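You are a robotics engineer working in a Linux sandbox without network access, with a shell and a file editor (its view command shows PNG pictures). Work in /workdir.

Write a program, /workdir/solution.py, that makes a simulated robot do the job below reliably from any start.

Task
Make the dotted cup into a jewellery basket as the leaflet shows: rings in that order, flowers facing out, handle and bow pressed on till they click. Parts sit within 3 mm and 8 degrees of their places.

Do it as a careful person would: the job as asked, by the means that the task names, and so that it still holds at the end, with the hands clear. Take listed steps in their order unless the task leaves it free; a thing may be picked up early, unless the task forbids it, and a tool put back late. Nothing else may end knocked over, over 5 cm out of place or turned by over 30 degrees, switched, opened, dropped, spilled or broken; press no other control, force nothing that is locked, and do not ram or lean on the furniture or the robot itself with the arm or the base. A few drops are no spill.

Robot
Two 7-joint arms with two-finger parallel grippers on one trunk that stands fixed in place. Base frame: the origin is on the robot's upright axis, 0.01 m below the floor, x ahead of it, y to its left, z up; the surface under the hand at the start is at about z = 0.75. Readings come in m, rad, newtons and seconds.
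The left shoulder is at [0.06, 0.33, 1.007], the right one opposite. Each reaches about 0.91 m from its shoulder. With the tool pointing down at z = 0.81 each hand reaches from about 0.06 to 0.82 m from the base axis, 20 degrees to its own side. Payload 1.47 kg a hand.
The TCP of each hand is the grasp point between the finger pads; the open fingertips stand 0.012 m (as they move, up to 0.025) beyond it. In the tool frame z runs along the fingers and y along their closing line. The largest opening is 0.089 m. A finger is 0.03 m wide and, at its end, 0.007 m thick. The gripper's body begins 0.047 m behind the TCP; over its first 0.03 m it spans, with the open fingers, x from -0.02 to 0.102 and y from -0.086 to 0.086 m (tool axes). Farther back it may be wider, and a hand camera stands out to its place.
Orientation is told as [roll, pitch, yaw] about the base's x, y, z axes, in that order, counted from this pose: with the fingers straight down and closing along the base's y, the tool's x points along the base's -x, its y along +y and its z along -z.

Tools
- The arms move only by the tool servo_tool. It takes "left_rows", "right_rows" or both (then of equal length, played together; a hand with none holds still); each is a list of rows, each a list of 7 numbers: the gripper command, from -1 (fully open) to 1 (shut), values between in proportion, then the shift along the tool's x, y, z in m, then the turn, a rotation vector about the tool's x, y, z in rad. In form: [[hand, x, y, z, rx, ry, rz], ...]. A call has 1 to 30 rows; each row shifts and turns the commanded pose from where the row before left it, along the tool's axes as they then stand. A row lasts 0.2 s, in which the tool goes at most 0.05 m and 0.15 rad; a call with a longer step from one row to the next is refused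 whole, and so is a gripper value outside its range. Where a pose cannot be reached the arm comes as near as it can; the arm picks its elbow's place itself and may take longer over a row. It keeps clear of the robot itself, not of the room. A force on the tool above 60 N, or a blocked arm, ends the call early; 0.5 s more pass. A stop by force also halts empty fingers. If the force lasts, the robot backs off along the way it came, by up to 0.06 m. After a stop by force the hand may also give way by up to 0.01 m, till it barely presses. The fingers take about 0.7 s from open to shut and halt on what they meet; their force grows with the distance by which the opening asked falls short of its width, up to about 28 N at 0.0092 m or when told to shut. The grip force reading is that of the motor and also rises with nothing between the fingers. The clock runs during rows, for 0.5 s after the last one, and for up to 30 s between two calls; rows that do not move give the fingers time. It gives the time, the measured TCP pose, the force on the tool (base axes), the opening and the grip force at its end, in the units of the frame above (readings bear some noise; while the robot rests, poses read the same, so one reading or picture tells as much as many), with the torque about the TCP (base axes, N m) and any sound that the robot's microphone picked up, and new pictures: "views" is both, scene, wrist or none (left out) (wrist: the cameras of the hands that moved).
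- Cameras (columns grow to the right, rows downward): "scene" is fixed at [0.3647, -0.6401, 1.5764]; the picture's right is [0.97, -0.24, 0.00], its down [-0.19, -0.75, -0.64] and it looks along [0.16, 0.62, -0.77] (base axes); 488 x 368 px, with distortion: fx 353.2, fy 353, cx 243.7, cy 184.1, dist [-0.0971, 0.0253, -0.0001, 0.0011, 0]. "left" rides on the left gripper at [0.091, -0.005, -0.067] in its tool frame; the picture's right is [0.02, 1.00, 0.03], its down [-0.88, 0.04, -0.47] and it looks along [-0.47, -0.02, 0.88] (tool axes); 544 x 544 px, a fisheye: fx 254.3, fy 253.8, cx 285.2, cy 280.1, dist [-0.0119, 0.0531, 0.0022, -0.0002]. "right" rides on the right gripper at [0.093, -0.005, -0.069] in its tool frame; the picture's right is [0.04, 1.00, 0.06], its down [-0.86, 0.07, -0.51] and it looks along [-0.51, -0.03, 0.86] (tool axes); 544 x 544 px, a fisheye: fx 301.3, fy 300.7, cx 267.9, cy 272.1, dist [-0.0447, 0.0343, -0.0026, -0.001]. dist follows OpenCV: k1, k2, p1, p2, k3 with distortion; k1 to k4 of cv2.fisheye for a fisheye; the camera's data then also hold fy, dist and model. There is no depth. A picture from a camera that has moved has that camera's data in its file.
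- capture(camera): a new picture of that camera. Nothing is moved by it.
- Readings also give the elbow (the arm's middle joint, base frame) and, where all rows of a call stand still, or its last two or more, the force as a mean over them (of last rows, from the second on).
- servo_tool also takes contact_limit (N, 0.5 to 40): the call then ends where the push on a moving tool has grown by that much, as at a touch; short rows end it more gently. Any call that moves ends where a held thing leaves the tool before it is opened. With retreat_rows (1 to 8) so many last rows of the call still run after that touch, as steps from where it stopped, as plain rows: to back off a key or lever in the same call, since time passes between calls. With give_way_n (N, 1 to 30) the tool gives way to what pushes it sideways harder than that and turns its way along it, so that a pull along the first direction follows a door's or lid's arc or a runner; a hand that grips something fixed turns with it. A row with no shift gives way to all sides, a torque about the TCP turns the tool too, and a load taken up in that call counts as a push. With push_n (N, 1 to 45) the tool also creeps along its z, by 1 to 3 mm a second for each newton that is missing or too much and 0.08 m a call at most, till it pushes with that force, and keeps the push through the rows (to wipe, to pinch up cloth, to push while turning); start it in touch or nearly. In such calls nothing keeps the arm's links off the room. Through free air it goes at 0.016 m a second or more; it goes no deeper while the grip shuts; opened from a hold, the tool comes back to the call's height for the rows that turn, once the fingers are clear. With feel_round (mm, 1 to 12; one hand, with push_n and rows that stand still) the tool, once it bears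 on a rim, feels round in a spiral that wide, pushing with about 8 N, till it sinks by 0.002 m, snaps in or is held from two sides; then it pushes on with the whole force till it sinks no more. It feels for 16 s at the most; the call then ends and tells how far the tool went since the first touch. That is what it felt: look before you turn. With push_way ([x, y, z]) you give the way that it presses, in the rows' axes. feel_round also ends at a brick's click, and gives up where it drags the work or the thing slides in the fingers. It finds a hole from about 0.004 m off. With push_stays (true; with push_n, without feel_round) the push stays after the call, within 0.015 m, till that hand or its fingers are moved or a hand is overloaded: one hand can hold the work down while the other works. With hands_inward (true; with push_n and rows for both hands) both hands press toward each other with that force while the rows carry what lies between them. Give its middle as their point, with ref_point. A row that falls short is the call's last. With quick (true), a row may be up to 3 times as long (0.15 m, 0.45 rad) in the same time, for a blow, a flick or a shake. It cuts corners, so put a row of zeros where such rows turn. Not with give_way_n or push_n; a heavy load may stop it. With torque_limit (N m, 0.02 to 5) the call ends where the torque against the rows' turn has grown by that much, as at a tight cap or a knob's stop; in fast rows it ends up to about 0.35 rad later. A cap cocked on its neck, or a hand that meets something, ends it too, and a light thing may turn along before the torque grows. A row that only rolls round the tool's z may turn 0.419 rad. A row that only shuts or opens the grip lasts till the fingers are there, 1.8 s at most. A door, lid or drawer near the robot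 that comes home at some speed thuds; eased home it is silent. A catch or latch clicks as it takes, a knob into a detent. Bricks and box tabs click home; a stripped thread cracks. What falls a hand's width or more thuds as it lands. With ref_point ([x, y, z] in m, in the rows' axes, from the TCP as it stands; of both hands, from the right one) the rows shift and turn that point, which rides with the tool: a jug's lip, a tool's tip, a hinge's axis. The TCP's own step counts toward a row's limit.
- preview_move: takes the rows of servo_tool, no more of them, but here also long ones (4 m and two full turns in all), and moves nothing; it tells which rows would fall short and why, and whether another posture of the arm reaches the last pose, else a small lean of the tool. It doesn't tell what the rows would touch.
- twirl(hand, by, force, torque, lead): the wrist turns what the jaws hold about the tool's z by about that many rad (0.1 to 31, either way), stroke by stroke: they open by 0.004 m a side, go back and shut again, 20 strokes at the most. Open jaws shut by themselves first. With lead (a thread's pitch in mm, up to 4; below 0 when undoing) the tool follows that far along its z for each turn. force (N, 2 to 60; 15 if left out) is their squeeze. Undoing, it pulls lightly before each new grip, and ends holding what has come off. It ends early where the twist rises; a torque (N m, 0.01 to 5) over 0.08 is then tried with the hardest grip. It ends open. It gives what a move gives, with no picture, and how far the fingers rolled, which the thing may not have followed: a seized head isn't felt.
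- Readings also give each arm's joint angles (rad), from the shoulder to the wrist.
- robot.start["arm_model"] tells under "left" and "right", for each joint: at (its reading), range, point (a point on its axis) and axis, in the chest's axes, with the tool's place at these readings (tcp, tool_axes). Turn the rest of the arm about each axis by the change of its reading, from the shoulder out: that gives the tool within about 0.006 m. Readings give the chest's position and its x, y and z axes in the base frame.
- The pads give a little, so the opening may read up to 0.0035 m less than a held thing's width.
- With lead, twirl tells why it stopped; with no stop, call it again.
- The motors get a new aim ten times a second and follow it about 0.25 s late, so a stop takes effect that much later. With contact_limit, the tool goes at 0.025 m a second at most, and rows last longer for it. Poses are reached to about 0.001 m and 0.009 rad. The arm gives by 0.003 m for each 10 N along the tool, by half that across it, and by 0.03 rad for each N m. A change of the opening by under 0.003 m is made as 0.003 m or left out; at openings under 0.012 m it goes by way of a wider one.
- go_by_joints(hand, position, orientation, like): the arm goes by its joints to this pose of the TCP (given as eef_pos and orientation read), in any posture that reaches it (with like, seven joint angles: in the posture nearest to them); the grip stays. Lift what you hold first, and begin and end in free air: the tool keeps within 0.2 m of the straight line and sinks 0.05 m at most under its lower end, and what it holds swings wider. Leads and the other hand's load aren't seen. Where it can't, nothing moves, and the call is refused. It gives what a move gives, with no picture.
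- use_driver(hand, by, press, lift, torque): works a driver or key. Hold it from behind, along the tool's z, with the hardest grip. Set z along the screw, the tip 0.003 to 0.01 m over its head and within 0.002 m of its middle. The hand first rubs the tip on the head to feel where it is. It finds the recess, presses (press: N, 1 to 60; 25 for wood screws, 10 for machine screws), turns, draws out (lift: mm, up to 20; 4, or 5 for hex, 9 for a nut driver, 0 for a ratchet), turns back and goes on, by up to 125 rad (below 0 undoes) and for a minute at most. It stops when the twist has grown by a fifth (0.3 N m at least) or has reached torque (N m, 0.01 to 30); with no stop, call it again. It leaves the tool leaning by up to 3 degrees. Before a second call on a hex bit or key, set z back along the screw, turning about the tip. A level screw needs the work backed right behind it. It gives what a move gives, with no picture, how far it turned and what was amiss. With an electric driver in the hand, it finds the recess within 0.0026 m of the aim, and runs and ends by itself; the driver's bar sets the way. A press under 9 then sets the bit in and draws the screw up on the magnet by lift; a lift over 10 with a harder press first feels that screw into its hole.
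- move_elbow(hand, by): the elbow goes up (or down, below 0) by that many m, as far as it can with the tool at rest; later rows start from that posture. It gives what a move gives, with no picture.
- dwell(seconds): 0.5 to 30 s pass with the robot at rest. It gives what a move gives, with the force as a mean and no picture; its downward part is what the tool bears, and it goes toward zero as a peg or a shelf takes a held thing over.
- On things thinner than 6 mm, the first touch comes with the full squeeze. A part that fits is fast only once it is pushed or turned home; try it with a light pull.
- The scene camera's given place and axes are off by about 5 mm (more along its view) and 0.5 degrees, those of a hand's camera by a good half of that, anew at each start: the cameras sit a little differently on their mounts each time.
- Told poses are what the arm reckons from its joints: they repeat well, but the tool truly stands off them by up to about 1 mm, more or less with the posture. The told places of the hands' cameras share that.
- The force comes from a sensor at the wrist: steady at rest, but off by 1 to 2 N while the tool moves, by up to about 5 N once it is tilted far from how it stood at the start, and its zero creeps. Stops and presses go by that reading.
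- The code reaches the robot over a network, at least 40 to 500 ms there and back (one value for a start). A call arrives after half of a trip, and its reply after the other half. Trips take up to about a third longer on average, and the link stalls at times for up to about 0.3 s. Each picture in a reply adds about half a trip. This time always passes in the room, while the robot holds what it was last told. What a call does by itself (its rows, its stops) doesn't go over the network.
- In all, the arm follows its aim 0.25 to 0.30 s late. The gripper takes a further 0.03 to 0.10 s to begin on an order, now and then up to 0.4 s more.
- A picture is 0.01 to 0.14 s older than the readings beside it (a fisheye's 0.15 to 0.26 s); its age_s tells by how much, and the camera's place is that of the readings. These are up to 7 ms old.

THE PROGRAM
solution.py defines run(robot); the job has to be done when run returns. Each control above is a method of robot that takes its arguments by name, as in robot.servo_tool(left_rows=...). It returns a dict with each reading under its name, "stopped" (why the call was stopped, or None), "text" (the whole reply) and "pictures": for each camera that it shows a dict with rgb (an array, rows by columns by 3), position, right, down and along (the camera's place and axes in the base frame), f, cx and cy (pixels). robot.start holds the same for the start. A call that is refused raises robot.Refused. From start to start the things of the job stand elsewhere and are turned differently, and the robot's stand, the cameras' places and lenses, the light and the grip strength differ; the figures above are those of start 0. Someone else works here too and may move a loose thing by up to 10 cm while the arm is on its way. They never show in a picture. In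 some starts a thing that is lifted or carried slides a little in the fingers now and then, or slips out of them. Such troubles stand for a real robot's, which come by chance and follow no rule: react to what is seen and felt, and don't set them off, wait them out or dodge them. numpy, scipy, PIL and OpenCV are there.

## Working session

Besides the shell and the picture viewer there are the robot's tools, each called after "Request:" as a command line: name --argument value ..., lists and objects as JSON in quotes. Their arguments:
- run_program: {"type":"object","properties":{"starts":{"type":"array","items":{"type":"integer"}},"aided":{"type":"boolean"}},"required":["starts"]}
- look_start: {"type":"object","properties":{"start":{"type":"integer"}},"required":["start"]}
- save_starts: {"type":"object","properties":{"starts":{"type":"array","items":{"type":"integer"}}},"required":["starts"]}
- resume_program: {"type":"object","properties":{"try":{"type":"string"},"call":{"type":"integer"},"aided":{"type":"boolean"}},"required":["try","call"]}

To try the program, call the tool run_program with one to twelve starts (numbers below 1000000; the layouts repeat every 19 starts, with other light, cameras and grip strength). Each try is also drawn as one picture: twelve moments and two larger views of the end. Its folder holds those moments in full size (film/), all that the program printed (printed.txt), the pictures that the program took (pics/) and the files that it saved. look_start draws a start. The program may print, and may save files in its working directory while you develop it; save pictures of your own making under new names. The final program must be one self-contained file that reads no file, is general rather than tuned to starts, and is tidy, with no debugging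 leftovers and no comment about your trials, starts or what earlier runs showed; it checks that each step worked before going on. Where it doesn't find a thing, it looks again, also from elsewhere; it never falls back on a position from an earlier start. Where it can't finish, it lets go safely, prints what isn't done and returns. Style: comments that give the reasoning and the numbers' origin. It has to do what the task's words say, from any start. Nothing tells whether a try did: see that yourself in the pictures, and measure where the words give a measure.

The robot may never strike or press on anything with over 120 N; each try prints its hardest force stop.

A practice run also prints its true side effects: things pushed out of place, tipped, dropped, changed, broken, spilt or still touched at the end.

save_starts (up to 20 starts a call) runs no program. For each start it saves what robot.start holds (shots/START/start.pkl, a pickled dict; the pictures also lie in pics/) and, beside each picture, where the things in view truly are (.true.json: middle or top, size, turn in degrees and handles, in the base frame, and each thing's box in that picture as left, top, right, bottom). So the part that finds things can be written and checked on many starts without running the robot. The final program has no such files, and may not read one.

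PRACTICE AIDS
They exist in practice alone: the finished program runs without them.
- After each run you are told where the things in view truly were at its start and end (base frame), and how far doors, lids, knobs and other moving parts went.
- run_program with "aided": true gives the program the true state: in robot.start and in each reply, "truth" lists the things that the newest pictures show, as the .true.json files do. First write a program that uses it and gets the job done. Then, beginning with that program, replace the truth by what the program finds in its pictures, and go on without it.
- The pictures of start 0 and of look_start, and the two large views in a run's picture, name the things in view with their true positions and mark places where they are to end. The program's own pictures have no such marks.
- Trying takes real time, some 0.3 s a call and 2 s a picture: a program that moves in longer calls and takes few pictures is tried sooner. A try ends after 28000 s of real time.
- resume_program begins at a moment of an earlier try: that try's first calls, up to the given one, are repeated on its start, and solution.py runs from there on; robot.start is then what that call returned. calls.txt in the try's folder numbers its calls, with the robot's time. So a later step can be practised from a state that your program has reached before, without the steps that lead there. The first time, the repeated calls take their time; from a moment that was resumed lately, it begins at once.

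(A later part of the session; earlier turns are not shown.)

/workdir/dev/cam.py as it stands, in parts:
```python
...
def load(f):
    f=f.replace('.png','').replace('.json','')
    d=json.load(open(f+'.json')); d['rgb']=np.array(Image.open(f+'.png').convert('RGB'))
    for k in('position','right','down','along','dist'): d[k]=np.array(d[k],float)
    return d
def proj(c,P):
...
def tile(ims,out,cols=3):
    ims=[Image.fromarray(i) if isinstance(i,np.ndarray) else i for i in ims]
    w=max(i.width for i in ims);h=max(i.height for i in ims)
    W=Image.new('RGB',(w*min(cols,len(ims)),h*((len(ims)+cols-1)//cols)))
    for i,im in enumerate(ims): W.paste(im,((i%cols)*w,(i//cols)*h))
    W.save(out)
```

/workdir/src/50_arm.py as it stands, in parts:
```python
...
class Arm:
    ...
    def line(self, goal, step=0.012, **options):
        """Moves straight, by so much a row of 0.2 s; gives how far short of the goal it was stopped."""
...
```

```bash
cd /workdir && cat src/80_job.py
```

```text
# ---------------------------------------------------------------- the job

WORK_SPOT = np.array([0.38, 0.0])  # both hands reach it from all sides


def free_spot(bench, name, wish, room):
    """The place on the bare table near the wished one that has about this much room around it."""
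    spots = np.mgrid[0.3:0.5:0.01, -0.4:0.4:0.02, :1].reshape(3, -1).T + Z * bench.table
    gaps = np.min([body.distance(spots + Z * 2 * MM) + (0.04 if body.name in BOARDS else 0)
                   for body in bench.standing(name, *bench.seated)], 0)
    return spots[np.argmin(np.linalg.norm(spots[:, :2] - wish, axis=1) + 3 * np.maximum(room - gaps, 0))]


def fetch_cup(bench):
    """Stands the cup before the robot with room around it, its sockets to the left and right."""
    bench.inspect(CUP)
    spot = shift(free_spot(bench, CUP, WORK_SPOT, 0.13))
    if apart(bench.cup.pose, spot)[0] > 0.03:
        way = first(plan(bench, bench.cup, [spot @ turn(Z * (yaw - 90) * DEG)]) for yaw in (0, 20, -20, 45, -45))
        if not way:
            raise Setback('no hand can move the cup')
        take(bench.cup, way)
        set_down(way.arm, way.goal)
        bench.cup.pose = frame(Z, bench.cup.pose[:3, 0], bench.under(bench.cup))
    bench.gauge()


def entry(bench, name):
    """From the part's place to where it is just clear of the basket and starts its way in."""
    if name == POST:
        way = (0, 7, CUP_HEIGHT)  # off the middle, for its disc is as wide as the gap between the sockets
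    elif name in RINGS:
        way = Z * (CUP_FLOOR + POST_HEIGHT + 4 - bench.cup.inward(release(bench, name)[:3, 3])[2] / MM)
    elif name in PEGS:
        return release(bench, name)[:3, 2] * (PEG_SLOT + 3) * MM * bench.size
    else:
        way = Z * (SOCKET_DEPTH + 3 if name == HANDLE else CLIP_DEPTH + ROD_RADIUS + 4)
    return bench.cup.pose[:3, :3] @ way * MM * bench.size


def release(bench, name):
    """The pose at which the fingers let the part go."""
    pose = bench.place_of(name).pose
    if name in RINGS:  # the fingers don't fit any deeper into the cup, so the first two drop a little
        return above(pose, max(bench.cup.outward(Z * 19 * MM)[2] - pose[2, 3], 1.5 * MM))
    if name in PEGS:   # in line with the wall, and just short of bearing on the rim, which would jolt the cup
        top = shift(Z * PEG_SLOT * MM * bench.size)
        return above(pose @ top @ turn(X * 2 * DEG) @ inverse(top), 0.5 * MM)
    return above(pose, MM * (name == POST))


def goals_of(bench, name):
    return spun(release(bench, name), 360 if name in PEGS else 180 if name in (HANDLE, BOW) else 15)


def plan_detour(bench, body, goals, hover):
    """A plan to put a part that lies awkwardly down again, nearer and turned so that it can be taken right.

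    If it lies on the wrong face, the fingers have no room to lay it on the right one. It is then
    let go aslant, a few mm above the table, and tips over by itself. If it is hemmed in, it is
    first of all fetched out into the open.
    """
    name, lying = body.name, -body.pose[2, :3]
    spot = free_spot(bench, name, (0.42, 0.24 * bench.nearer_arm(body).side), 0.12)

    def turned(down, height):
        return [laid(name, spot + Z * height, body.size, down, yaw).pose for yaw in range(0, 360, 30)]

    def tumble(part):
        return first(plan(bench, part, turned(down, 0.01), manner=ROUGH) for down in TUMBLES.get(name, []))

    def by_way_of(downs, onward):
        offers = []
        for down, yaw in itertools.product(downs, range(0, 360, 45)):
            staged = laid(name, spot, body.size, down, yaw)
            way = plan(bench, body, spun(staged.pose, 15 if is_round(staged) else 360), manner=ROUGH)
            then = way and onward(staged)
            if then:
                offers.append((way.grip.cost + 2 * then.grip.cost, way))
        return first(way for _, way in sorted(offers, key=COST))

    return (by_way_of(GOOD_RESTS[name], lambda staged: plan(bench, staged, goals, hover))
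            or tumble(body) or by_way_of([lying], tumble)
            or plan(bench, body, turned(lying, 2 * MM), manner=ANYHOW))


def pick_up(bench, name, hover):
    """Takes the part in a grip with which it can be put in its place; gives the arm."""
    for _ in range(4):
        bench.inspect(name)
        part, goals = bench.things[name], goals_of(bench, name)
        direct = plan(bench, part, goals, hover)
        way = direct or plan_detour(bench, part, goals, hover)
        if not way:
            break
        take(part, way)
        if direct:
            return way.arm
        set_down(way.arm, way.goal)
    raise Setback(f'no hand can take the {name} as it lies')


def watch(arm, pose, way_in):
    """Takes the other camera to where it sees the part's lower end, from across this camera's view."""
    tool, other = shift(way_in) @ pose @ arm.grasp, arm.other
    part, = arm.load(tool)
    points = part.outward(part.shape.cloud[part.shape.cloud[:, 2] < 8 * MM][::4])
    spot, hand = Body(part.shape, part.pose, 0.01), arm.hand(tool)
    own, back = (heading(place - spot.middle) for place in ((tool @ arm.bracket)[:3, 3], other.shoulder))

    def merit(side):
        seen = 1 - hand.hides(points, spot.middle + 0.17 * side, 3 * MM).mean()
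        return seen * (0.6 + abs(np.sin(heading(side) - own))) + 0.4 * np.cos(heading(side) - back)

    # The post's top shows only from steeply above, the slot of the bow's clip only from the side.
    lean = 48 if part.name in RINGS else 84 if part.name == BOW else 62
    sides = [carry(turn(Z * (back + angle * DEG)) @ turn(Y * lean * DEG), Z) for angle in range(-120, 121, 20)]
    sides.sort(key=merit, reverse=True)
    way = [arm.hand(stop) for stop in descent(pose @ arm.grasp, way_in[2] + HOVER)[::2]]
    other.open_up()
    if not any(other.look_at(spot, sides + Z * higher, distances, way) for higher, distances in
               ((0, (0.15, 0.18, 0.22)), (-0.3, (0.17, 0.22, 0.28)), (0.4, (0.2, 0.26, 0.33)))):
        raise Setback(f'the {other.name} hand gets no view of the {part.name}')


def align(arm, spin):
    """Holds the part at the start of its way in, as both hands' cameras see it and the basket."""
    bench, name = arm.bench, arm.held.name
    for _ in range(4):
        views = [arm.view(), arm.other.view()]
        bench.review(views)
        part = sight_load(arm, views)
        # Fitted together, part and basket share each picture's error, which then drops out.
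        loose = {part: leeway(MM, 0), bench.cup: leeway((MM, MM, 0.5 * MM), (0, 0, DEG))}
        post = [bench.in_basket(POST, bench.seated[POST])] if name in RINGS else []
        fit(views, {**loose, **dict.fromkeys(post, leeway(MM, 0))}, bench.standing(CUP, POST), 0.5 * MM,
            reaches=(2, 1, 1))
        for body in post:
            bench.note_seated(body)
        arm.grasp = inverse(part.pose) @ arm.tool
        goal = shift(entry(bench, name)) @ release(bench, name) @ spin
        if is_round(part):
            goal = frame(goal[:3, 2], part.pose[:3, 0], goal[:3, 3])
        distance, angle = apart(arm.load(arm.aim)[0].pose, goal)
        NOTE('align', name, (goal - arm.load(arm.aim)[0].pose)[:3, 3] / MM, angle / DEG)
        if arm.line(goal @ arm.grasp, 3 * MM, contact_limit=3) > 2 * MM:
            raise Setback(f'the {name} met something above the basket')
        if distance < 0.8 * MM and angle < 2 * DEG:
            break


def press(arm, most):
    """Pushes down step by step till it clicks, the force is at its most or the part slides; then eases off."""
    bench, start = arm.bench, arm.aim
    bench.settle()
    rest = arm.reading('force')[2]
    while not bench.clicked and arm.reading('force')[2] - rest < most and apart(start, arm.tool)[0] < 6 * MM:
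        # A millimetre adds about 2 N. The loaded arm also bends aside, which would drag the cup.
        aside = (arm.tool - start)[:3, 3] * (1, 1, 0)
        if arm.line(shift(-Z * MM - 0.6 * aside) @ arm.aim, 0.7 * MM):
            break
    NOTE('press', bench.clicked, arm.reading('force')[2] - rest, (arm.tool - start)[:3, 3] / MM)
    arm.line(above(start, arm.tool[2, 3] - start[2, 3]), MM)


def pushing_ways(arm, name):
    """Straight ways in for the shut fingertips, which lie across the handle, to 6 mm above the part.

    To make room for a hand that holds the part, this one leans and presses with its tips' corner,
    which is rounded by 4.5 mm.
    """
    part = arm.bench.place_of(name)
    top = part.outward(Z * (KNOT_HEIGHT if name == BOW else HANDLE_HEIGHT + ROD_RADIUS) * MM)
    for lean, side in itertools.product((0, 18, -18, 28, -28, 38, -38), (1, -1)):
        corner = np.array([12.2 * MM * np.sign(lean), 0, fingertip(0) - 4.5 * MM])
        tool = frame(-Z, side * part.pose[:3, 1], top + Z * 4.5 * MM) @ turn(-Y * lean * DEG) @ shift(-corner)
        if any(arm.room_to_other(joints, False) > 0 for joints in arm.postures(tool, 0.18, 1)):
            yield [above(tool, 6 * MM) @ shift(-Z * back) for back in np.linspace(0.03, 0, 5)]


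def push_home(arm, name):
    """Presses on the part's top with the empty hand, and takes that away again."""
    if not arm.other.held:
        arm.other.park()
    for _ in range(2):
        arm.narrow(0)
        before = arm.joints
        for way in pushing_ways(arm, name):
            if any(arm.follows(joints, way) and arm.travel(joints) for joints in arm.postures(way[0], bend=1)):
                if not arm.line(way[-1], 3 * MM, contact_limit=3):
                    arm.line(above(way[-1], -8 * MM), MM, contact_limit=3)
                    press(arm, 50)
                arm.line(way[0], 4 * MM)
                if not arm.travel(before):
                    arm.park()
                return
        arm.park()


def insert(arm):
    """Runs the part down its way in, presses it home if it clicks, and lets it go."""
    bench, name, start = arm.bench, arm.held.name, arm.aim
    way_in = entry(bench, name)
    beyond = 3 * MM if name in (HANDLE, BOW) else 0  # these go on till they bear
    goal = shift(-way_in - unit(way_in) * beyond) @ start
    bench.clicked = False
    short = arm.line(goal, MM, contact_limit=2.5) - beyond
    NOTE('insert', name, short / MM, bench.clicked)
    if short < 4 * MM and name in (HANDLE, BOW):
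        press(arm, 10)  # beyond that, a weak grip lets them slide
        if name == BOW and not bench.clicked:  # let go now, it would topple off the rod
            push_home(arm.other, BOW)
    if short >= 4 * MM or name == BOW and not bench.clicked:
        arm.line(start, 2 * MM)
        raise Setback(f'the {name} did not go home')
    let_go(arm)
    bench.note_seated(bench.place_of(name))


def sits(bench, name, views):
    """Whether the views show the part at its place; a peg, anywhere along the rim."""
    bench.review(views)
    place = bench.in_basket(name, bench.seated[name]) if name in (POST, *PEGS) else bench.place_of(name)
    others = [body for body in bench.around(place) if body.name not in (CUP, *RINGS)]
    others.append(Body(SHAPES[CUP], bench.cup.pose, bench.size, CUP))
    guesses, play = [place], leeway(MM, 2 * DEG)
    if name in RINGS:  # one ring is easily taken for the next, so what counts is the height of the stack
        guesses = [Body(RING_TOP, above(place.pose, more * RING_HEIGHT * MM), bench.size, name) for more in (-1, 0, 1)]
        play = leeway((MM, MM, 0), 0)
    part = seek(views, guesses, 2 * MM, [0], play, others)
    NOTE('sits', name, part.match, (part.middle - place.middle) / MM)
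    return part.match > 0.45 and np.linalg.norm(part.middle - place.middle) < (3.5 if name in RINGS else 2.5) * MM


def basket_views(bench):
    arm = min(bench.arms, key=lambda arm: np.linalg.norm(arm.tool[:3, 3] - bench.cup.middle))
    return arm.close_ups(bench.cup, (0, 10), (-60, 35), (60, 35))


def confirm(bench, name, views=None):
    """Checks that the part is in its place, if in doubt by close-ups. If it isn't, it counts as lost."""
    if views and sits(bench, name, views) or sits(bench, name, basket_views(bench)):
        return True
    place = bench.place_of(name)
    del bench.seated[name]
    bench.things[name] = Body(SHAPES[name], place.pose, bench.size, name)
    bench.cup.shape = bench.shape_of(CUP)
    return False


def install(bench, name):
    """One go at putting a part in its place, from whatever state the last go has left."""
    if not bench.cup.match:
        bench.inspect(CUP)
    part = bench.things.get(name)
    if part and not part.match and bench.from_cup(part) < 0.05 and name != BOW:
        bench.note_seated(bench.place_of(name))  # dropped over the basket, it may have fallen right
        bench.clicked = False
    if name not in bench.seated or not confirm(bench, name):
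        hover = entry(bench, name)[2] + 0.015
        arm = next((arm for arm in bench.arms if arm.held), None) or pick_up(bench, name, hover)
        end = stance(arm, Grip(0, arm.grasp, arm.width, EXACT), goals_of(bench, name), bench.standing(),
                     (4 * MM,), hover, (2.5 * MM, MM, -0.5 * MM))
        if not end:
            set_down(arm, arm.held.pose)
            raise Setback(f'the {name} sits wrongly in the fingers')
        spin = inverse(release(bench, name)) @ end[0]
        bring(arm, end[0], hover)
        watch(arm, end[0], entry(bench, name))
        align(arm, spin)
        insert(arm)
        arm.open_up()
        if not confirm(bench, name, [arm.view(), arm.other.view()]):
            raise Setback(f'the {name} did not stay in its place')
    if name == HANDLE and not bench.clicked:
        push_home(min(bench.arms, key=lambda arm: np.linalg.norm(arm.tool[:3, 3] - bench.cup.middle)), HANDLE)
        if not bench.clicked:
            raise Setback('the handle did not click')


def offset(bench, name):
    """How far the post or a peg sits beside its place. A peg's twist counts too: 8 degrees as 2.5 mm."""
    part, goal = bench.in_basket(name, bench.seated[name]), bench.place_of(name)
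    off = goal.inward(part.middle) - goal.shape.middle
    twist = abs(rotvec(inverse(goal.pose) @ part.pose)[2]) / (8 * DEG) * 2.5 * MM
    return np.hypot(*off[:2]) if name == POST else max(abs(off[0]), twist)


def true_up(bench, name):
    """Sets the post or a peg right again if it has slid: lifts it a little and moves it."""
    # The rings have 2 mm of play on the post, which leaves it 1 mm. Each touch may jolt the
    # other parts, so at the end less is asked.
    limit = (2 if HANDLE in bench.seated else 1 if name == POST else 1.4) * MM
    for _ in range(2):
        if offset(bench, name) > limit:
            bench.review(basket_views(bench))
        part, goal = bench.in_basket(name, bench.seated[name]), bench.place_of(name)
        way = offset(bench, name) > limit and plan(bench, part, spun(part.pose, 15 if is_round(part) else 360))
        if not way:
            return
        move = shift(goal.middle - part.middle) if is_round(part) else goal.pose @ inverse(part.pose)
        take_hold(part, way)
        tool = move @ way.arm.aim
        way.arm.line(above(tool, way.arm.aim[2, 3] - tool[2, 3] + 0.7 * MM), 0.7 * MM)
        let_go(way.arm)
    bench.review(basket_views(bench))


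def draw_back(bench, empty):
    """After a setback the hands go up and aside; if empty, what they hold goes back where it was."""
    bench.settle()
    lost = [name for name, body in bench.things.items() if not body.match]
    for arm in sorted(bench.arms, key=lambda arm: bool(arm.held)):
        if arm.held and arm.held.name in bench.seated:
            let_go(arm)
        if not arm.held and arm.command == 1 and arm.opening > 2 * MM:
            arm.jaws(arm.opening + 6 * MM)  # fingers that lose a ring over the post close on the post
        if arm.hand_room(arm.tool, bench.standing(*lost)) < 0.015:
            arm.line(above(arm.aim, 0.05), 4 * MM, contact_limit=10)
        if arm.held and (empty or arm.held.name == CUP):
            set_down(arm, arm.held.pose)
        if not arm.held or not bench.cup.match:
            arm.park()


def persist(bench, step, *arguments, goes=8):
    """Gives a step several goes. A part in the hand is kept for one more go before it is taken anew."""
    for go in range(goes):
        try:
            if go:
                draw_back(bench, empty=go % 2 == 0)
            return step(bench, *arguments)
        except Setback as setback:
            print(f'Setback: {setback}.')
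            NOTE('SETBACK', setback)
            last = setback
    raise last


def put_on(bench, name):
    """Puts the part in its place, and sets right what has been jolted by that."""
    TAG(name)
    persist(bench, install, name)
    if name not in RINGS or all(ring in bench.seated for ring in RINGS):
        for loose in (POST, *PEGS):
            if loose in bench.seated:
                with contextlib.suppress(Setback):
                    persist(bench, true_up, loose, goes=3)


def make_basket(bench, to_do):
    """Takes the leaflet's steps in their order, and strikes each off the list when it is done."""
    persist(bench, Bench.survey)
    order = persist(bench, Bench.read_leaflet)
    persist(bench, fetch_cup)
    persist(bench, Bench.tell_rings_apart)
    for name in (POST, *order, *PEGS, HANDLE, BOW):
        put_on(bench, name)
        to_do.remove(name)
    views = persist(bench, basket_views)
    for name in PEGS:  # they only hang on the rim, and the cup has been pressed on since
        to_do.append(name)
        if not confirm(bench, name, views):
            put_on(bench, name)
        if offset(bench, name) < 2.5 * MM:
            to_do.remove(name)


def clear_hands(bench):
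    """Puts back what a hand still holds, or else lowers it till it touches; then parks the arms."""
    with contextlib.suppress(Setback):
        persist(bench, draw_back, True, goes=2)
    for arm in bench.arms:
        with contextlib.suppress(Setback):
            if arm.held:
                arm.line(above(arm.aim, bench.table - arm.load()[0].bottom), 2 * MM, contact_limit=2)
                let_go(arm)
            arm.park()


def run(robot):
    bench, to_do = Bench(robot), [POST, *RINGS, *PEGS, HANDLE, BOW]
    try:
        make_basket(bench, to_do)
    except Setback as setback:
        print(f'Cannot go on: {setback}.')
    finally:
        clear_hands(bench)
    print(f'Not in place: {", ".join(to_do)}.' if to_do else 'The basket is finished.')
```

```bash
cd /workdir && cat dev/lib.py dev/spy.py dev/full.py dev/resume.py dev/rest.py dev/build.sh dev/final.sh dev/ed.py dev/d13.py dev/p1.py; nproc; free -g; df -h . | tail -1
```

```text
import os; os.environ["OMP_NUM_THREADS"]=os.environ["OPENBLAS_NUM_THREADS"]="1"
import glob, sys, json, pickle, time
for _f in sorted(glob.glob('/workdir/src/[0-9]*.py')):
    exec(compile(open(_f).read().replace('    return shares\n', '    fit.last = dict(locals()); return shares\n').replace('        found = []\n', '        found = []; fit.seen = []\n').replace('                found.append((rows,', '                fit.seen.append((body, body.inward(points), pull @ body.pose[:3, :3] * body.size, view)); found.append((rows,'), _f, 'exec'))
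from PIL import Image, ImageDraw
sys.path.insert(0, '/workdir/dev')
from cam import load, tile, plane
np.set_printoptions(precision=4, suppress=True, linewidth=170)
def overlay(view, bodies, others=(), zoom=None, pad=14, label='', px=450, centre=None, draw=True):
    uvs = []
    for b in bodies:
        o = view.outline(b, [x for x in list(bodies) + list(others) if x is not b])
        uvs.append(o[1])
    allp = np.vstack([view.project(b.outward(b.shape.corners)) for b in (centre or bodies)])
    allp = np.clip(allp, 0, 543)
    lo, hi = allp.min(0) - pad, allp.max(0) + pad
    c = (lo + hi) / 2; half = max(hi - lo) / 2
    z = px / (2 * half)
    M = np.array([[z, 0, px / 2 - z * c[0]], [0, z, px / 2 - z * c[1]]])
    im = cv2.warpAffine(view.raw, M, (px, px), flags=cv2.INTER_CUBIC)
    im = Image.fromarray(im); d = ImageDraw.Draw(im)
    if draw:
        for uv, col in zip(uvs, itertools.cycle([(0, 255, 0), (255, 0, 255), (0, 255, 255), (0, 0, 255)])):
            for u, v in uv @ M[:, :2].T + M[:, 2]:
                d.rectangle([round(u), round(v), round(u) + (px > 300), round(v) + (px > 300)], fill=col)
    d.text((3, 3), label, fill=(0, 255, 0))
    return im
R0=np.diag([-1.,1,-1])
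def toolpose(st,h): return rigid(Rotation.from_euler('xyz',st[h+'_orientation']).as_matrix()@R0,st[h+'_eef_pos'])
def logview(e,fix=np.eye(4)):
    h=e['hand']
    return View(e['pic'],fix,[Body(hand_shape(round(e['state'][h+'_gripper_width']/MM,1)),toolpose(e['state'],h))])
def show(T): return '%s mm %s deg'%(np.round(T[:3,3]*1000,2),np.round(rotvec(T)/DEG,2))

from scipy.spatial import cKDTree
def refine(theta, cases, free=None, rounds=5, sigma=1.0, reaches=(2, 1.5, 1)):
    """cases: dict(views, loose, build={body: fn(theta)}, kw). Joint least squares over the model's numbers."""
    keys = list(free or theta); t0 = dict(theta)
    for it in range(rounds):
        H = np.eye(len(keys)) / sigma ** 2; g = np.array([(t0[k] - theta[k]) / sigma ** 2 for k in keys]); sc = []; rms = []
        cache = {}
        def shape(fn, k):
            if (fn, k) not in cache:
                th = dict(theta)
                if k: th[k] += 0.05
                sh = fn(th); e = sh.edges
                cache[fn, k] = sh, cKDTree(np.c_[e[:, 0], e[:, 4] * 0.02])
            return cache[fn, k]
        for c in cases:
            for b, fn in c['build'].items(): b.shape = shape(fn, None)[0]
            sc.append(fit(c['views'], c['loose'], reaches=reaches, **c.get('kw', {})).max())
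            L = fit.last; J = []
            for body, pts, pull, view in fit.seen:
                j = np.zeros((len(pts), len(keys)))
                if body in c['build']:
                    e0 = body.shape.edges; e0 = e0[cKDTree(e0[:, 0]).query(pts)[1]]
                    for i, k in enumerate(keys):
                        sh, tree = shape(c['build'][body], k)
                        e = sh.edges[tree.query(np.c_[e0[:, 0], e0[:, 4] * 0.02])[1]]
                        d = e[:, 0] - e0[:, 0]; t = unit(e[:, 1]); d -= t * (d * t).sum(1, keepdims=True)
                        d[np.linalg.norm(d, axis=1) > 0.25 * MM] = 0
                        j[:, i] = (d * pull).sum(1) / 0.05
                J.append(j)
            J = np.vstack(J); A = L['rows']; w = L['trust']; r = L['gaps'] - A @ L['step']
            K = np.linalg.solve((A.T * w) @ A + np.eye(A.shape[1]), (A.T * w) @ J)
            H += (J.T * w) @ J - ((J.T * w) @ A) @ K; g += J.T @ (w * r); rms.append(np.sqrt((w * r * r).sum() / w.sum()))
        d = np.linalg.solve(H, g)
        for k, x in zip(keys, d): theta[k] += float(np.clip(x, -0.7, 0.7))
    print('share %.3f rms %.3f' % (np.mean(sc), np.mean(rms)), ', '.join('%s=%.2f(%.2f)' % (k, theta[k], s) for k, s in zip(keys, np.sqrt(np.diag(np.linalg.inv(H))))))
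    return theta
def picview(f, fix, w=88.8):
    import os
    pic = load(f); h = 'left' if 'left' in os.path.basename(f) else 'right'
    s = int(f.split('_start')[1].split('/')[0]); st = pickle.load(open(f'/workdir/shots/{s}/start.pkl', 'rb'))
    mount = inverse(toolpose(st, h)) @ View(st['pictures'][h]).pose
    return View(pic, fix, [Body(hand_shape(w), View(pic).pose @ inverse(mount))])

RUNS = {int(d.split('start')[1]): d for d in sorted(glob.glob('/workdir/runs/01[01]_start*'))}
def loadrun(d):
    d = RUNS.get(d, d); L = pickle.load(open(d + '/log.pkl', 'rb'))
    for e in L['log']: e['pic']['rgb'] = cv2.imdecode(e['pic']['rgb'], 1)
    return L
def views_of(L, *tags):
    out = []
    for e in L['log']:
        if e['tag'] in tags:
            v = logview(e, L['fix'][e['hand']]); v.e = e; out.append(v)
    return out
TRUE = {CUP: 'basket body', POST: 'ring post', HANDLE: 'arched handle', BOW: 'white bow', WHITE_PEG: WHITE_PEG, YELLOW_PEG: YELLOW_PEG,
        'gold ring': 'wide gold ring', 'silver ring': 'wide silver ring', 'red stone ring': 'red stone ring', 'blue stone ring': 'blue stone ring'}
def loadfixed(s):
    L = loadrun(s); L['fix'] = pickle.load(open('/workdir/tmp/fixes.pkl', 'rb'))[s]
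    t = [e for e in L['log'] if e['tag'] == 'survey'][-1]['truth']; L['truth'] = t
    L['table'] = t['basket body']['foot_top_z'][0]; L['size'] = t['trim board']['size'][1] / 0.26
    return L
def pmap(f, xs):
    import multiprocessing as mp
    cv2.setNumThreads(1)
    with mp.get_context('fork').Pool(2) as p: return p.map(f, xs, 1)
def truebody(n, t, size, table):
    b = Body(SHAPES[n], turn(Z * t['yaw'] * DEG) @ turn(X * t['tilt'] * DEG) @ turn(Z * np.pi * (n in (*PEGS, BOW))), 1 if n == LEAFLET else size, n)
    b.pose = shift(np.r_[t['centre'][:2], max(t['foot_top_z'][0], table)] - np.r_[b.middle[:2], b.bottom]) @ b.pose
    return b
def fakebench(s):
    L = loadfixed(s)
    class R: start = pickle.load(open('/workdir/shots/0/start.pkl', 'rb'))
    b = Bench(R); b.readings = dict(R.start, **[e for e in L['log'] if e['tag'] == 'home'][-1]['state']); b.table, b.size = L['table'], L['size']
    for n, m in {**TRUE, LEAFLET: 'jewellery basket leaflet', RING_BOARD: RING_BOARD, TRIM_BOARD: TRIM_BOARD}.items():
        b.things[n] = truebody(n, L['truth'][m], b.size, b.table)
    for n in (POST, BOW, *PEGS, *RINGS):
        x = b.things[n]; h = x.bottom - b.table
        if abs(L['truth'][TRUE[n]]['tilt'] - 99) > 3: x.pose = shift(Z * (min(np.array([0, 5, 13]) * MM * b.size, key=lambda k: abs(k - h)) - h)) @ x.pose
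        else: x.pose = shift(Z * 0.003) @ x.pose
    return b
def setarm(b, a, q):
    T = a.forward(q)[0]; b.readings[a.name + '_joint angles'] = q; b.readings[a.name + '_eef_pos'] = T[:3, 3]
    b.readings[a.name + '_orientation'] = Rotation.from_matrix((T @ FINGERS_DOWN)[:3, :3]).as_euler('xyz')
def runlog(d):
    d = d if '/' in d else '/workdir/runs/%03d_start%s' % (int(d.split(':')[0]), d.split(':')[1])
    L = pickle.load(open(d + '/log.pkl', 'rb')); L['dir'] = d
    return L
def runview(L, e):
    fs = [f for f in sorted(glob.glob(L['dir'] + '/pics/*.png'), key=lambda f: int(os.path.basename(f).split('_')[0])) if int(os.path.basename(f).split('_')[0])]
    fs = fs[len(fs) - len(L['log']):]; f = fs[[x is e for x in L['log']].index(True)]; assert e['hand'] in f
    e['pic']['rgb'] = np.array(Image.open(f).convert('RGB'))
    v = logview(e, L['fix'][e['hand']]); o = 'left' if e['hand'] == 'right' else 'right'
    v.screens.append(Body(hand_shape(round(e['state'][o + '_gripper_width'] / MM, 1)), toolpose(e['state'], o))); v.e = e
    return v
def belief(L, n):
    b = [x for x in L['beliefs'] if x[0] >= n][0]
    return {k: Body(SHAPES[k], p, s, k) for k, (p, s, m) in b[1].items()}
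def benchat(L, n):
    class R: start = pickle.load(open('/workdir/shots/0/start.pkl', 'rb'))
    b = Bench(R); b.readings = dict(R.start, **[c for c in L['calls'] if c[0] <= n][-1][5]); B = belief(L, n)
    S = [x for x in L['beliefs'] if x[0] >= n][0]
    if len(S) > 3: return thaw(b, S[3])
    b.table = [x for x in L['beliefs'] if x[0] >= n][0][2]; b.size = [x for k, x in B.items() if k != LEAFLET][0].size; b.things = dict(B)
    for a in b.arms:
        a.aim = a.tool; a.fix = L['fix'][a.name]
        for k, x in B.items():
            if a.opening < 0.05 and k not in (LEAFLET, *BOARDS) and x.distance(carry(a.tool, [Z * 0.018]))[0] < 0.012 and b.readings[a.name + '_finger_force'] > 8:
                a.held, a.grasp, a.width = b.things.pop(k), inverse(x.pose) @ a.tool, a.opening; a.command = 1; break
    for k, x in list(b.things.items()):
        if k != CUP and CUP in b.things and np.linalg.norm((x.middle - b.cup.middle)[:2]) < 0.05: b.seated[k] = inverse(b.cup.pose) @ b.things.pop(k).pose
    return b
exec(open('/workdir/dev/spy.py').read())
def NOTE(*a): print(*[np.round(x, 2) if isinstance(x, (float, np.ndarray, np.floating)) else x for x in a])
def dry(b):
    """Lets the bench run moves without a robot."""
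    def call(control, **kw):
        if control == 'go_by_joints':
            a = getattr(b, kw['hand']); setarm(b, a, np.array(kw['like'])); print('J', a.name, np.round(kw['position'], 3), np.round(a.tool[:3, 2], 2))
        if control == 'servo_tool':
            a = b.left if 'left_rows' in kw else b.right; T = a.aim
            for r in kw[a.name + '_rows']: T = T @ shift(r[1:4]) @ turn(r[4:])
            if not a.held: b.readings[a.name + '_gripper_width'] = (1 - r[0]) / 2 * WIDEST
            setarm(b, a, a.postures(T, 0.0)[0])
        return dict(stopped=None, text='')
    b.call = call; return b


# ======== development only: records what the program saw
import pickle, time, traceback, sys
NOTES = []
def NOTE(*a):
    NOTES.append('%d: ' % Spy.me.n + ' '.join(str(np.round(x, 2)) if isinstance(x, (float, np.ndarray, np.floating)) else str(x) for x in a))
class Spy:
    def __init__(self, robot):
        self._r = robot; self.start = robot.start; self.Refused = robot.Refused; Spy.me = self; self.bench = None
        self.log = []; self.calls = []; self.truth = {}; self.state = robot.start; self.note(robot.start); self.tag = ''; self.n = 0; self.beliefs = []
    def note(self, rep):
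        for t in rep.get('truth') or []:
            if isinstance(t, dict): self.truth[t['name']] = t
    def believe(self):
        b = self.bench
        if b:
            try: self.beliefs.append((self.n, {x.name: (x.pose, x.size, x.match) for x in b.standing() + b.left.load() + b.right.load() if x.name}, b.table, freeze(b)))
            except KeyError: pass
    def __getattr__(self, name):
        def call(**kw):
            self.believe(); self.n += 1
            f = sys._getframe(1); st = []
            while f and f.f_code.co_name != 'run': st.append(f.f_code.co_name); f = f.f_back
            where = '/'.join(x for x in st[::-1] if x[0] != '<' and x not in ('call', 'view'))
            try: rep = getattr(self._r, name)(**kw); self.note(rep)
            except self.Refused as e:
                self.n -= 1; NOTE('REFUSED', where, name, str(e), {k: np.round(v, 2).tolist() for k, v in kw.items() if k in ('like', 'position')}); raise
            if name == 'capture':
                pic = dict(rep['pictures'][kw['camera']]); pic['rgb'] = None
                self.log.append(dict(tag=self.tag, where=where, n=self.n, hand=kw['camera'], pic=pic, state={k: v for k, v in self.state.items() if k not in ('pictures', 'truth')}, truth=dict(self.truth)))
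            elif name != 'preview_move':
                self.state = rep; self.calls.append((self.n, self.tag, where, name, kw, {k: v for k, v in rep.items() if k not in ('pictures', 'truth')}))
            return rep
        return call
    def dump(self, **extra):
        self.believe(); open('notes.txt', 'w').write('\n'.join(NOTES) + '\n')
        pickle.dump(dict(log=self.log, calls=self.calls, beliefs=self.beliefs, **extra), open('log.pkl', 'wb'))

def freeze(b):
    body = lambda x: x and (x.name, x.pose, x.size, x.match)
    return dict(things={k: body(x) for k, x in b.things.items()}, seated=dict(b.seated), table=b.table, size=b.size, heaps=[h.shape.corners for h in b.heaps],
                arms={a.name: dict(aim=a.aim, command=a.command, held=body(a.held), grasp=a.grasp, width=a.width, fix=a.fix) for a in b.arms})
def thaw(b, S):
    def body(t):
        if t: x = Body(SHAPES[t[0]], t[1], t[2], t[0]); x.match = t[3]; return x
    b.things = {k: body(t) for k, t in S['things'].items()}; b.seated = dict(S['seated']); b.table, b.size = S['table'], S['size']; b.surveys = 1
    b.heaps = [Body(Shape([Piece(c / MM)], gap=0.02), np.eye(4)) for c in S['heaps']]
    for a in b.arms:
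        a.__dict__.update(S['arms'][a.name]); a.held = body(a.held); a.finger_views = [None]
    if CUP in b.things: b.cup.shape = b.shape_of(CUP)
    for a in b.arms:
        if a.held: a.held.shape = b.shape_of(a.held.name, ALOFT)
    return b
def restore(robot):
    import base64
    n, S, state = pickle.loads(base64.b64decode(STATE))
    pics = {h: robot.capture(camera=h)['pictures'][h] for h in ('left', 'right')}
    spy = Spy(robot); spy.start = spy.state = dict(state, pictures=pics); spy.n = n + 2
    spy.bench = thaw(Bench(spy), S)
    return spy, spy.bench
def session(robot, body):
    if 'STATE' in globals(): spy, b = restore(robot)
    else: spy = Spy(robot); b = spy.bench = Bench(spy)
    try: body(b)
    except Exception: traceback.print_exc(limit=-3)
    print(spy.state['time'], spy.n, round(time.process_time()))
    spy.dump(fix={a.name: a.fix for a in b.arms})
def TAG(t): Spy.me.tag = t
final_run = run
def run(robot):
    spy = Spy(robot); init = Bench.__init__
    def hook(self, r): init(self, r); spy.bench = self
    Bench.__init__ = hook
    try: final_run(spy)
    except Exception: traceback.print_exc(limit=-3)
    Bench.__init__ = init
    spy.dump(fix={a.name: a.fix for a in spy.bench.arms})
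# usage: resume.py RUN:START n extra.py
exec(open('/workdir/dev/lib.py').read())
import base64
L=runlog(sys.argv[1]); n=int(sys.argv[2]); b=benchat(L,n)
state=[c for c in L['calls'] if c[0]<=n][-1][5]
open('/workdir/tmp/state.py','w').write('STATE = %r\n'%base64.b64encode(pickle.dumps((n,freeze(b),state))))
print(list(b.things), list(b.seated), [a.held and a.held.name for a in b.arms])
os.system('/workdir/dev/build.sh dev/spy.py tmp/state.py '+sys.argv[3])
def run(robot):
    def body(b):
        persist(b, draw_back, False)
        left = [n for n in (POST, RINGS[0], RINGS[3], RINGS[2], RINGS[1], *PEGS, HANDLE, BOW) if n not in b.seated]
        try:
            for name in left[:1]: put_on(b, name)
        finally: clear_hands(b)
    session(robot, body)
#!/bin/bash
cd /workdir; cat src/[0-9]*.py "$@" > solution.py; python3 -m py_compile solution.py && wc -l solution.py
#!/bin/bash
cd /workdir; cat src/[0-9]*.py | grep -v -E "^\s*(NOTE|TAG)\(|^    old = body.at\(body.pose\)$" > solution.py; python3 -m py_compile solution.py && wc -l solution.py
python3 -m pyflakes solution.py 2>/dev/null; awk 'length>120{print FILENAME": "FNR": "length}' solution.py
def sub(f, *pairs):
    f = f if '/' in f else __import__('glob').glob('/workdir/src/%s*' % f)[0]
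    s = open(f).read()
    for a, b in zip(pairs[::2], pairs[1::2]):
        assert s.count(a) == 1, (f, a, s.count(a)); s = s.replace(a, b)
    open(f, 'w').write(s)

def between(f,a,b,new):
    import glob
    p=glob.glob('/workdir/src/%s*'%f)[0]; s=open(p).read(); i=s.index(a); j=s.index(b,i) if b else len(s)
    open(p,'w').write(s[:i]+new+s[j:])
exec(open('/workdir/dev/lib.py').read())
def one(d):
    L=runlog(d); n0=[c[0] for c in L['calls'] if 'read_leaflet' in c[2]]
    if not n0 or L['calls'][0][0]>3: return None
    b=benchat(L,n0[0]+1); es=[e for e in L['log'] if e['n']<n0[0] and 'sight_fingers' not in e['where']][:10]; views=[runview(L,e) for e in es]
    t=es[-1]['truth'].get('basket body')
    return t and (d.split('/')[-1],Chart(views,b.things[LEAFLET].pose[2,3],[b.things[LEAFLET]]).cells,t['centre'])
R=[r for r in pmap(one,[d[:-8] for d in sorted(glob.glob('/workdir/runs/0[23]*/log.pkl'))]) if r]
pickle.dump(R,open('/workdir/tmp/charts.pkl','wb')); print(len(R))
exec(open('/workdir/dev/lib.py').read())
names=[n for n in (CUP,POST,*RINGS,*PEGS,HANDLE,BOW) if len(sys.argv)<2 or any(n.startswith(k) for k in sys.argv[1].split(','))]
import signal; signal.signal(signal.SIGALRM,lambda *a:1/0)
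def desc(w): return '%s %.1f %.0f'%(w.arm.name[0],w.grip.cost,w.grip.width/MM)
def one(s):
    b=fakebench(s); out='%2d '%s
    for n in (CUP,POST,*RINGS,*PEGS,HANDLE,BOW):
        t=time.process_time()
        if n==CUP:
            goals=[shift(np.r_[WORK_SPOT,b.table])@turn(-Z*90*DEG)]; hover=HOVER
        else:
            hover=entry(b,n)[2]+0.015; goals=goals_of(b,n)
        if n in names:
            signal.alarm(60)
            try:
                w=plan(b,b.things[n],goals,hover); d=desc(w) if w else 'D '+desc(plan_detour(b,b.things[n],goals,hover))
            except ZeroDivisionError: d='TIME'
            except Setback: d='NONE'
            signal.alarm(0)
            out+='%s:%s(%.0fs) '%(n[:3],d,time.process_time()-t)
        if n==CUP: b.cup.pose=goals[0]
        else: b.note_seated(b.place_of(n))
    print(out,flush=True)
pmap(one,sorted({s%19:s for s in RUNS}.values())[:int(os.environ.get('N',99))])
2
               total        used        free      shared  buff/cache   available
Mem:               3           0           3           0           0           3
Swap:              0           0           0
/dev/vda        252G  8.6G   73G  11% /
```

```bash
cd /workdir && cat dev/cam.py; ls shots | tr '\n' ' '; ls shots/0 shots/0/pics; python3 -c "
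import json
t=json.load(open('shots/0/pics/'+sorted(__import__('os').listdir('shots/0/pics'))[-1]))
print(type(t), len(t)); print([x['name'] for x in (t if isinstance(t,list) else t['things'])])"
```

```text
import numpy as np, cv2, json
from PIL import Image, ImageDraw
def unit(v):
    v=np.asarray(v,float); return v/np.linalg.norm(v)
def load(f):
    f=f.replace('.png','').replace('.json','')
    d=json.load(open(f+'.json')); d['rgb']=np.array(Image.open(f+'.png').convert('RGB'))
    for k in('position','right','down','along','dist'): d[k]=np.array(d[k],float)
    return d
def proj(c,P):
    P=np.asarray(P,float); q=(P-c['position'])@np.array([c['right'],c['down'],c['along']]).T
    x,y,z=q[...,0],q[...,1],q[...,2]; k=c['dist']
    if c['model']=='fisheye':
        r=np.hypot(x,y)+1e-12; t=np.arctan2(r,z); t2=t*t
        s=t*(1+t2*(k[0]+t2*(k[1]+t2*(k[2]+t2*k[3]))))/r
        u,v=x*s,y*s
    else:
        x=x/z;y=y/z;r2=x*x+y*y;s=1+r2*(k[0]+r2*(k[1]+r2*k[4]))
        u=x*s+2*k[2]*x*y+k[3]*(r2+2*x*x); v=y*s+k[2]*(r2+2*y*y)+2*k[3]*x*y
    return np.stack([c['f']*u+c['cx'],c['fy']*v+c['cy']],-1)
def ray(c,uv):
    uv=np.asarray(uv,float); u=(uv[...,0]-c['cx'])/c['f']; v=(uv[...,1]-c['cy'])/c['fy']; k=c['dist']
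    d=np.hypot(u,v)+1e-12; t=d.copy()
    for _ in range(12):
        t2=t*t; t=t-(t*(1+t2*(k[0]+t2*(k[1]+t2*(k[2]+t2*k[3]))))-d)/(1+t2*(3*k[0]+t2*(5*k[1]+t2*(7*k[2]+t2*9*k[3]))))
    q=np.stack([np.sin(t)*u/d,np.sin(t)*v/d,np.cos(t)],-1)
    return q@np.array([c['right'],c['down'],c['along']])
def plane(c,o,ex,ey,half=0.03,px=600,grid=0.005,label='',gain=1):
    s=(np.arange(px)+.5)/px*2*half-half
    P=np.asarray(o)+s[None,:,None]*np.asarray(ex)-s[:,None,None]*np.asarray(ey)
    uv=proj(c,P).astype(np.float32)
    im=cv2.remap(c['rgb'],uv[...,0],uv[...,1],cv2.INTER_CUBIC)
    if gain!=1: im=np.clip(im*float(gain),0,255).astype(np.uint8)
    im=Image.fromarray(im); d=ImageDraw.Draw(im,'RGBA')
    if grid:
        n=int(half/grid)
        for i in range(-n,n+1):
            a=(i*grid+half)/2/half*px
            col=(0,255,255,140 if i==0 else 55)
            d.line([(a,0),(a,px)],fill=col); d.line([(0,a),(px,a)],fill=col)
            d.text((a+1,px-11),f'{i*grid*1000:.0f}',fill=(0,255,0,255)); d.text((1,a-10),f'{-i*grid*1000:.0f}',fill=(0,255,0,255))
    d.text((30,2),label,fill=(0,255,0,255))
    return im
def tile(ims,out,cols=3):
    ims=[Image.fromarray(i) if isinstance(i,np.ndarray) else i for i in ims]
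    w=max(i.width for i in ims);h=max(i.height for i in ims)
    W=Image.new('RGB',(w*min(cols,len(ims)),h*((len(ims)+cols-1)//cols)))
    for i,im in enumerate(ims): W.paste(im,((i%cols)*w,(i//cols)*h))
    W.save(out)
0 1 10 100 101 102 103 104 105 106 107 108 109 11 110 111 112 113 114 115 116 117 118 119 12 13 14 15 16 17 18 19 1900 2 20 21 22 3 38 39 4 40 5 57 6 7 8 9 shots/0:
pics
start.pkl

shots/0/pics:
000_left.json
000_left.png
000_left.true.json
000_right.json
000_right.png
000_right.true.json
000_scene.json
000_scene.png
000_scene.true.json
<class 'dict'> 2
['basket body', 'ring post', 'wide gold ring', 'blue stone ring', 'red stone ring', 'wide silver ring', 'white flower peg', 'yellow flower peg', 'arched handle', 'white bow', 'ring board', 'trim board']
```

```bash
cd /workdir && cat > dev/e1.py <<'E'
exec(open('/workdir/dev/lib.py').read())
ims=[]
G=np.dstack(np.mgrid[1.0:0.05:-0.004, 0.8:-0.9:-0.004, :1])+Z*0.75
for s in range(19):
    c=load(f'/workdir/shots/{s}/pics/000_scene')
    import cam
    uv=cam.proj(c,G).astype(np.float32)
    im=Image.fromarray(cv2.remap(c['rgb'],uv[...,0],uv[...,1],cv2.INTER_LINEAR)); d=ImageDraw.Draw(im,'RGBA')
    for x in (0.2,0.3,0.4):
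        r=(1-x)/0.004; d.line([(0,r),(im.width,r)],fill=(0,255,255,90)); d.text((0,r-10),str(x),fill=(0,255,0))
    d.line([(200,0),(200,300)],fill=(0,255,255,90))
    d.text((30,2),str(s),fill=(255,0,0)); ims.append(im)
tile(ims,'/workdir/tmp/a.png',4)
E
python3 dev/e1.py
```

```text
(no output)
```

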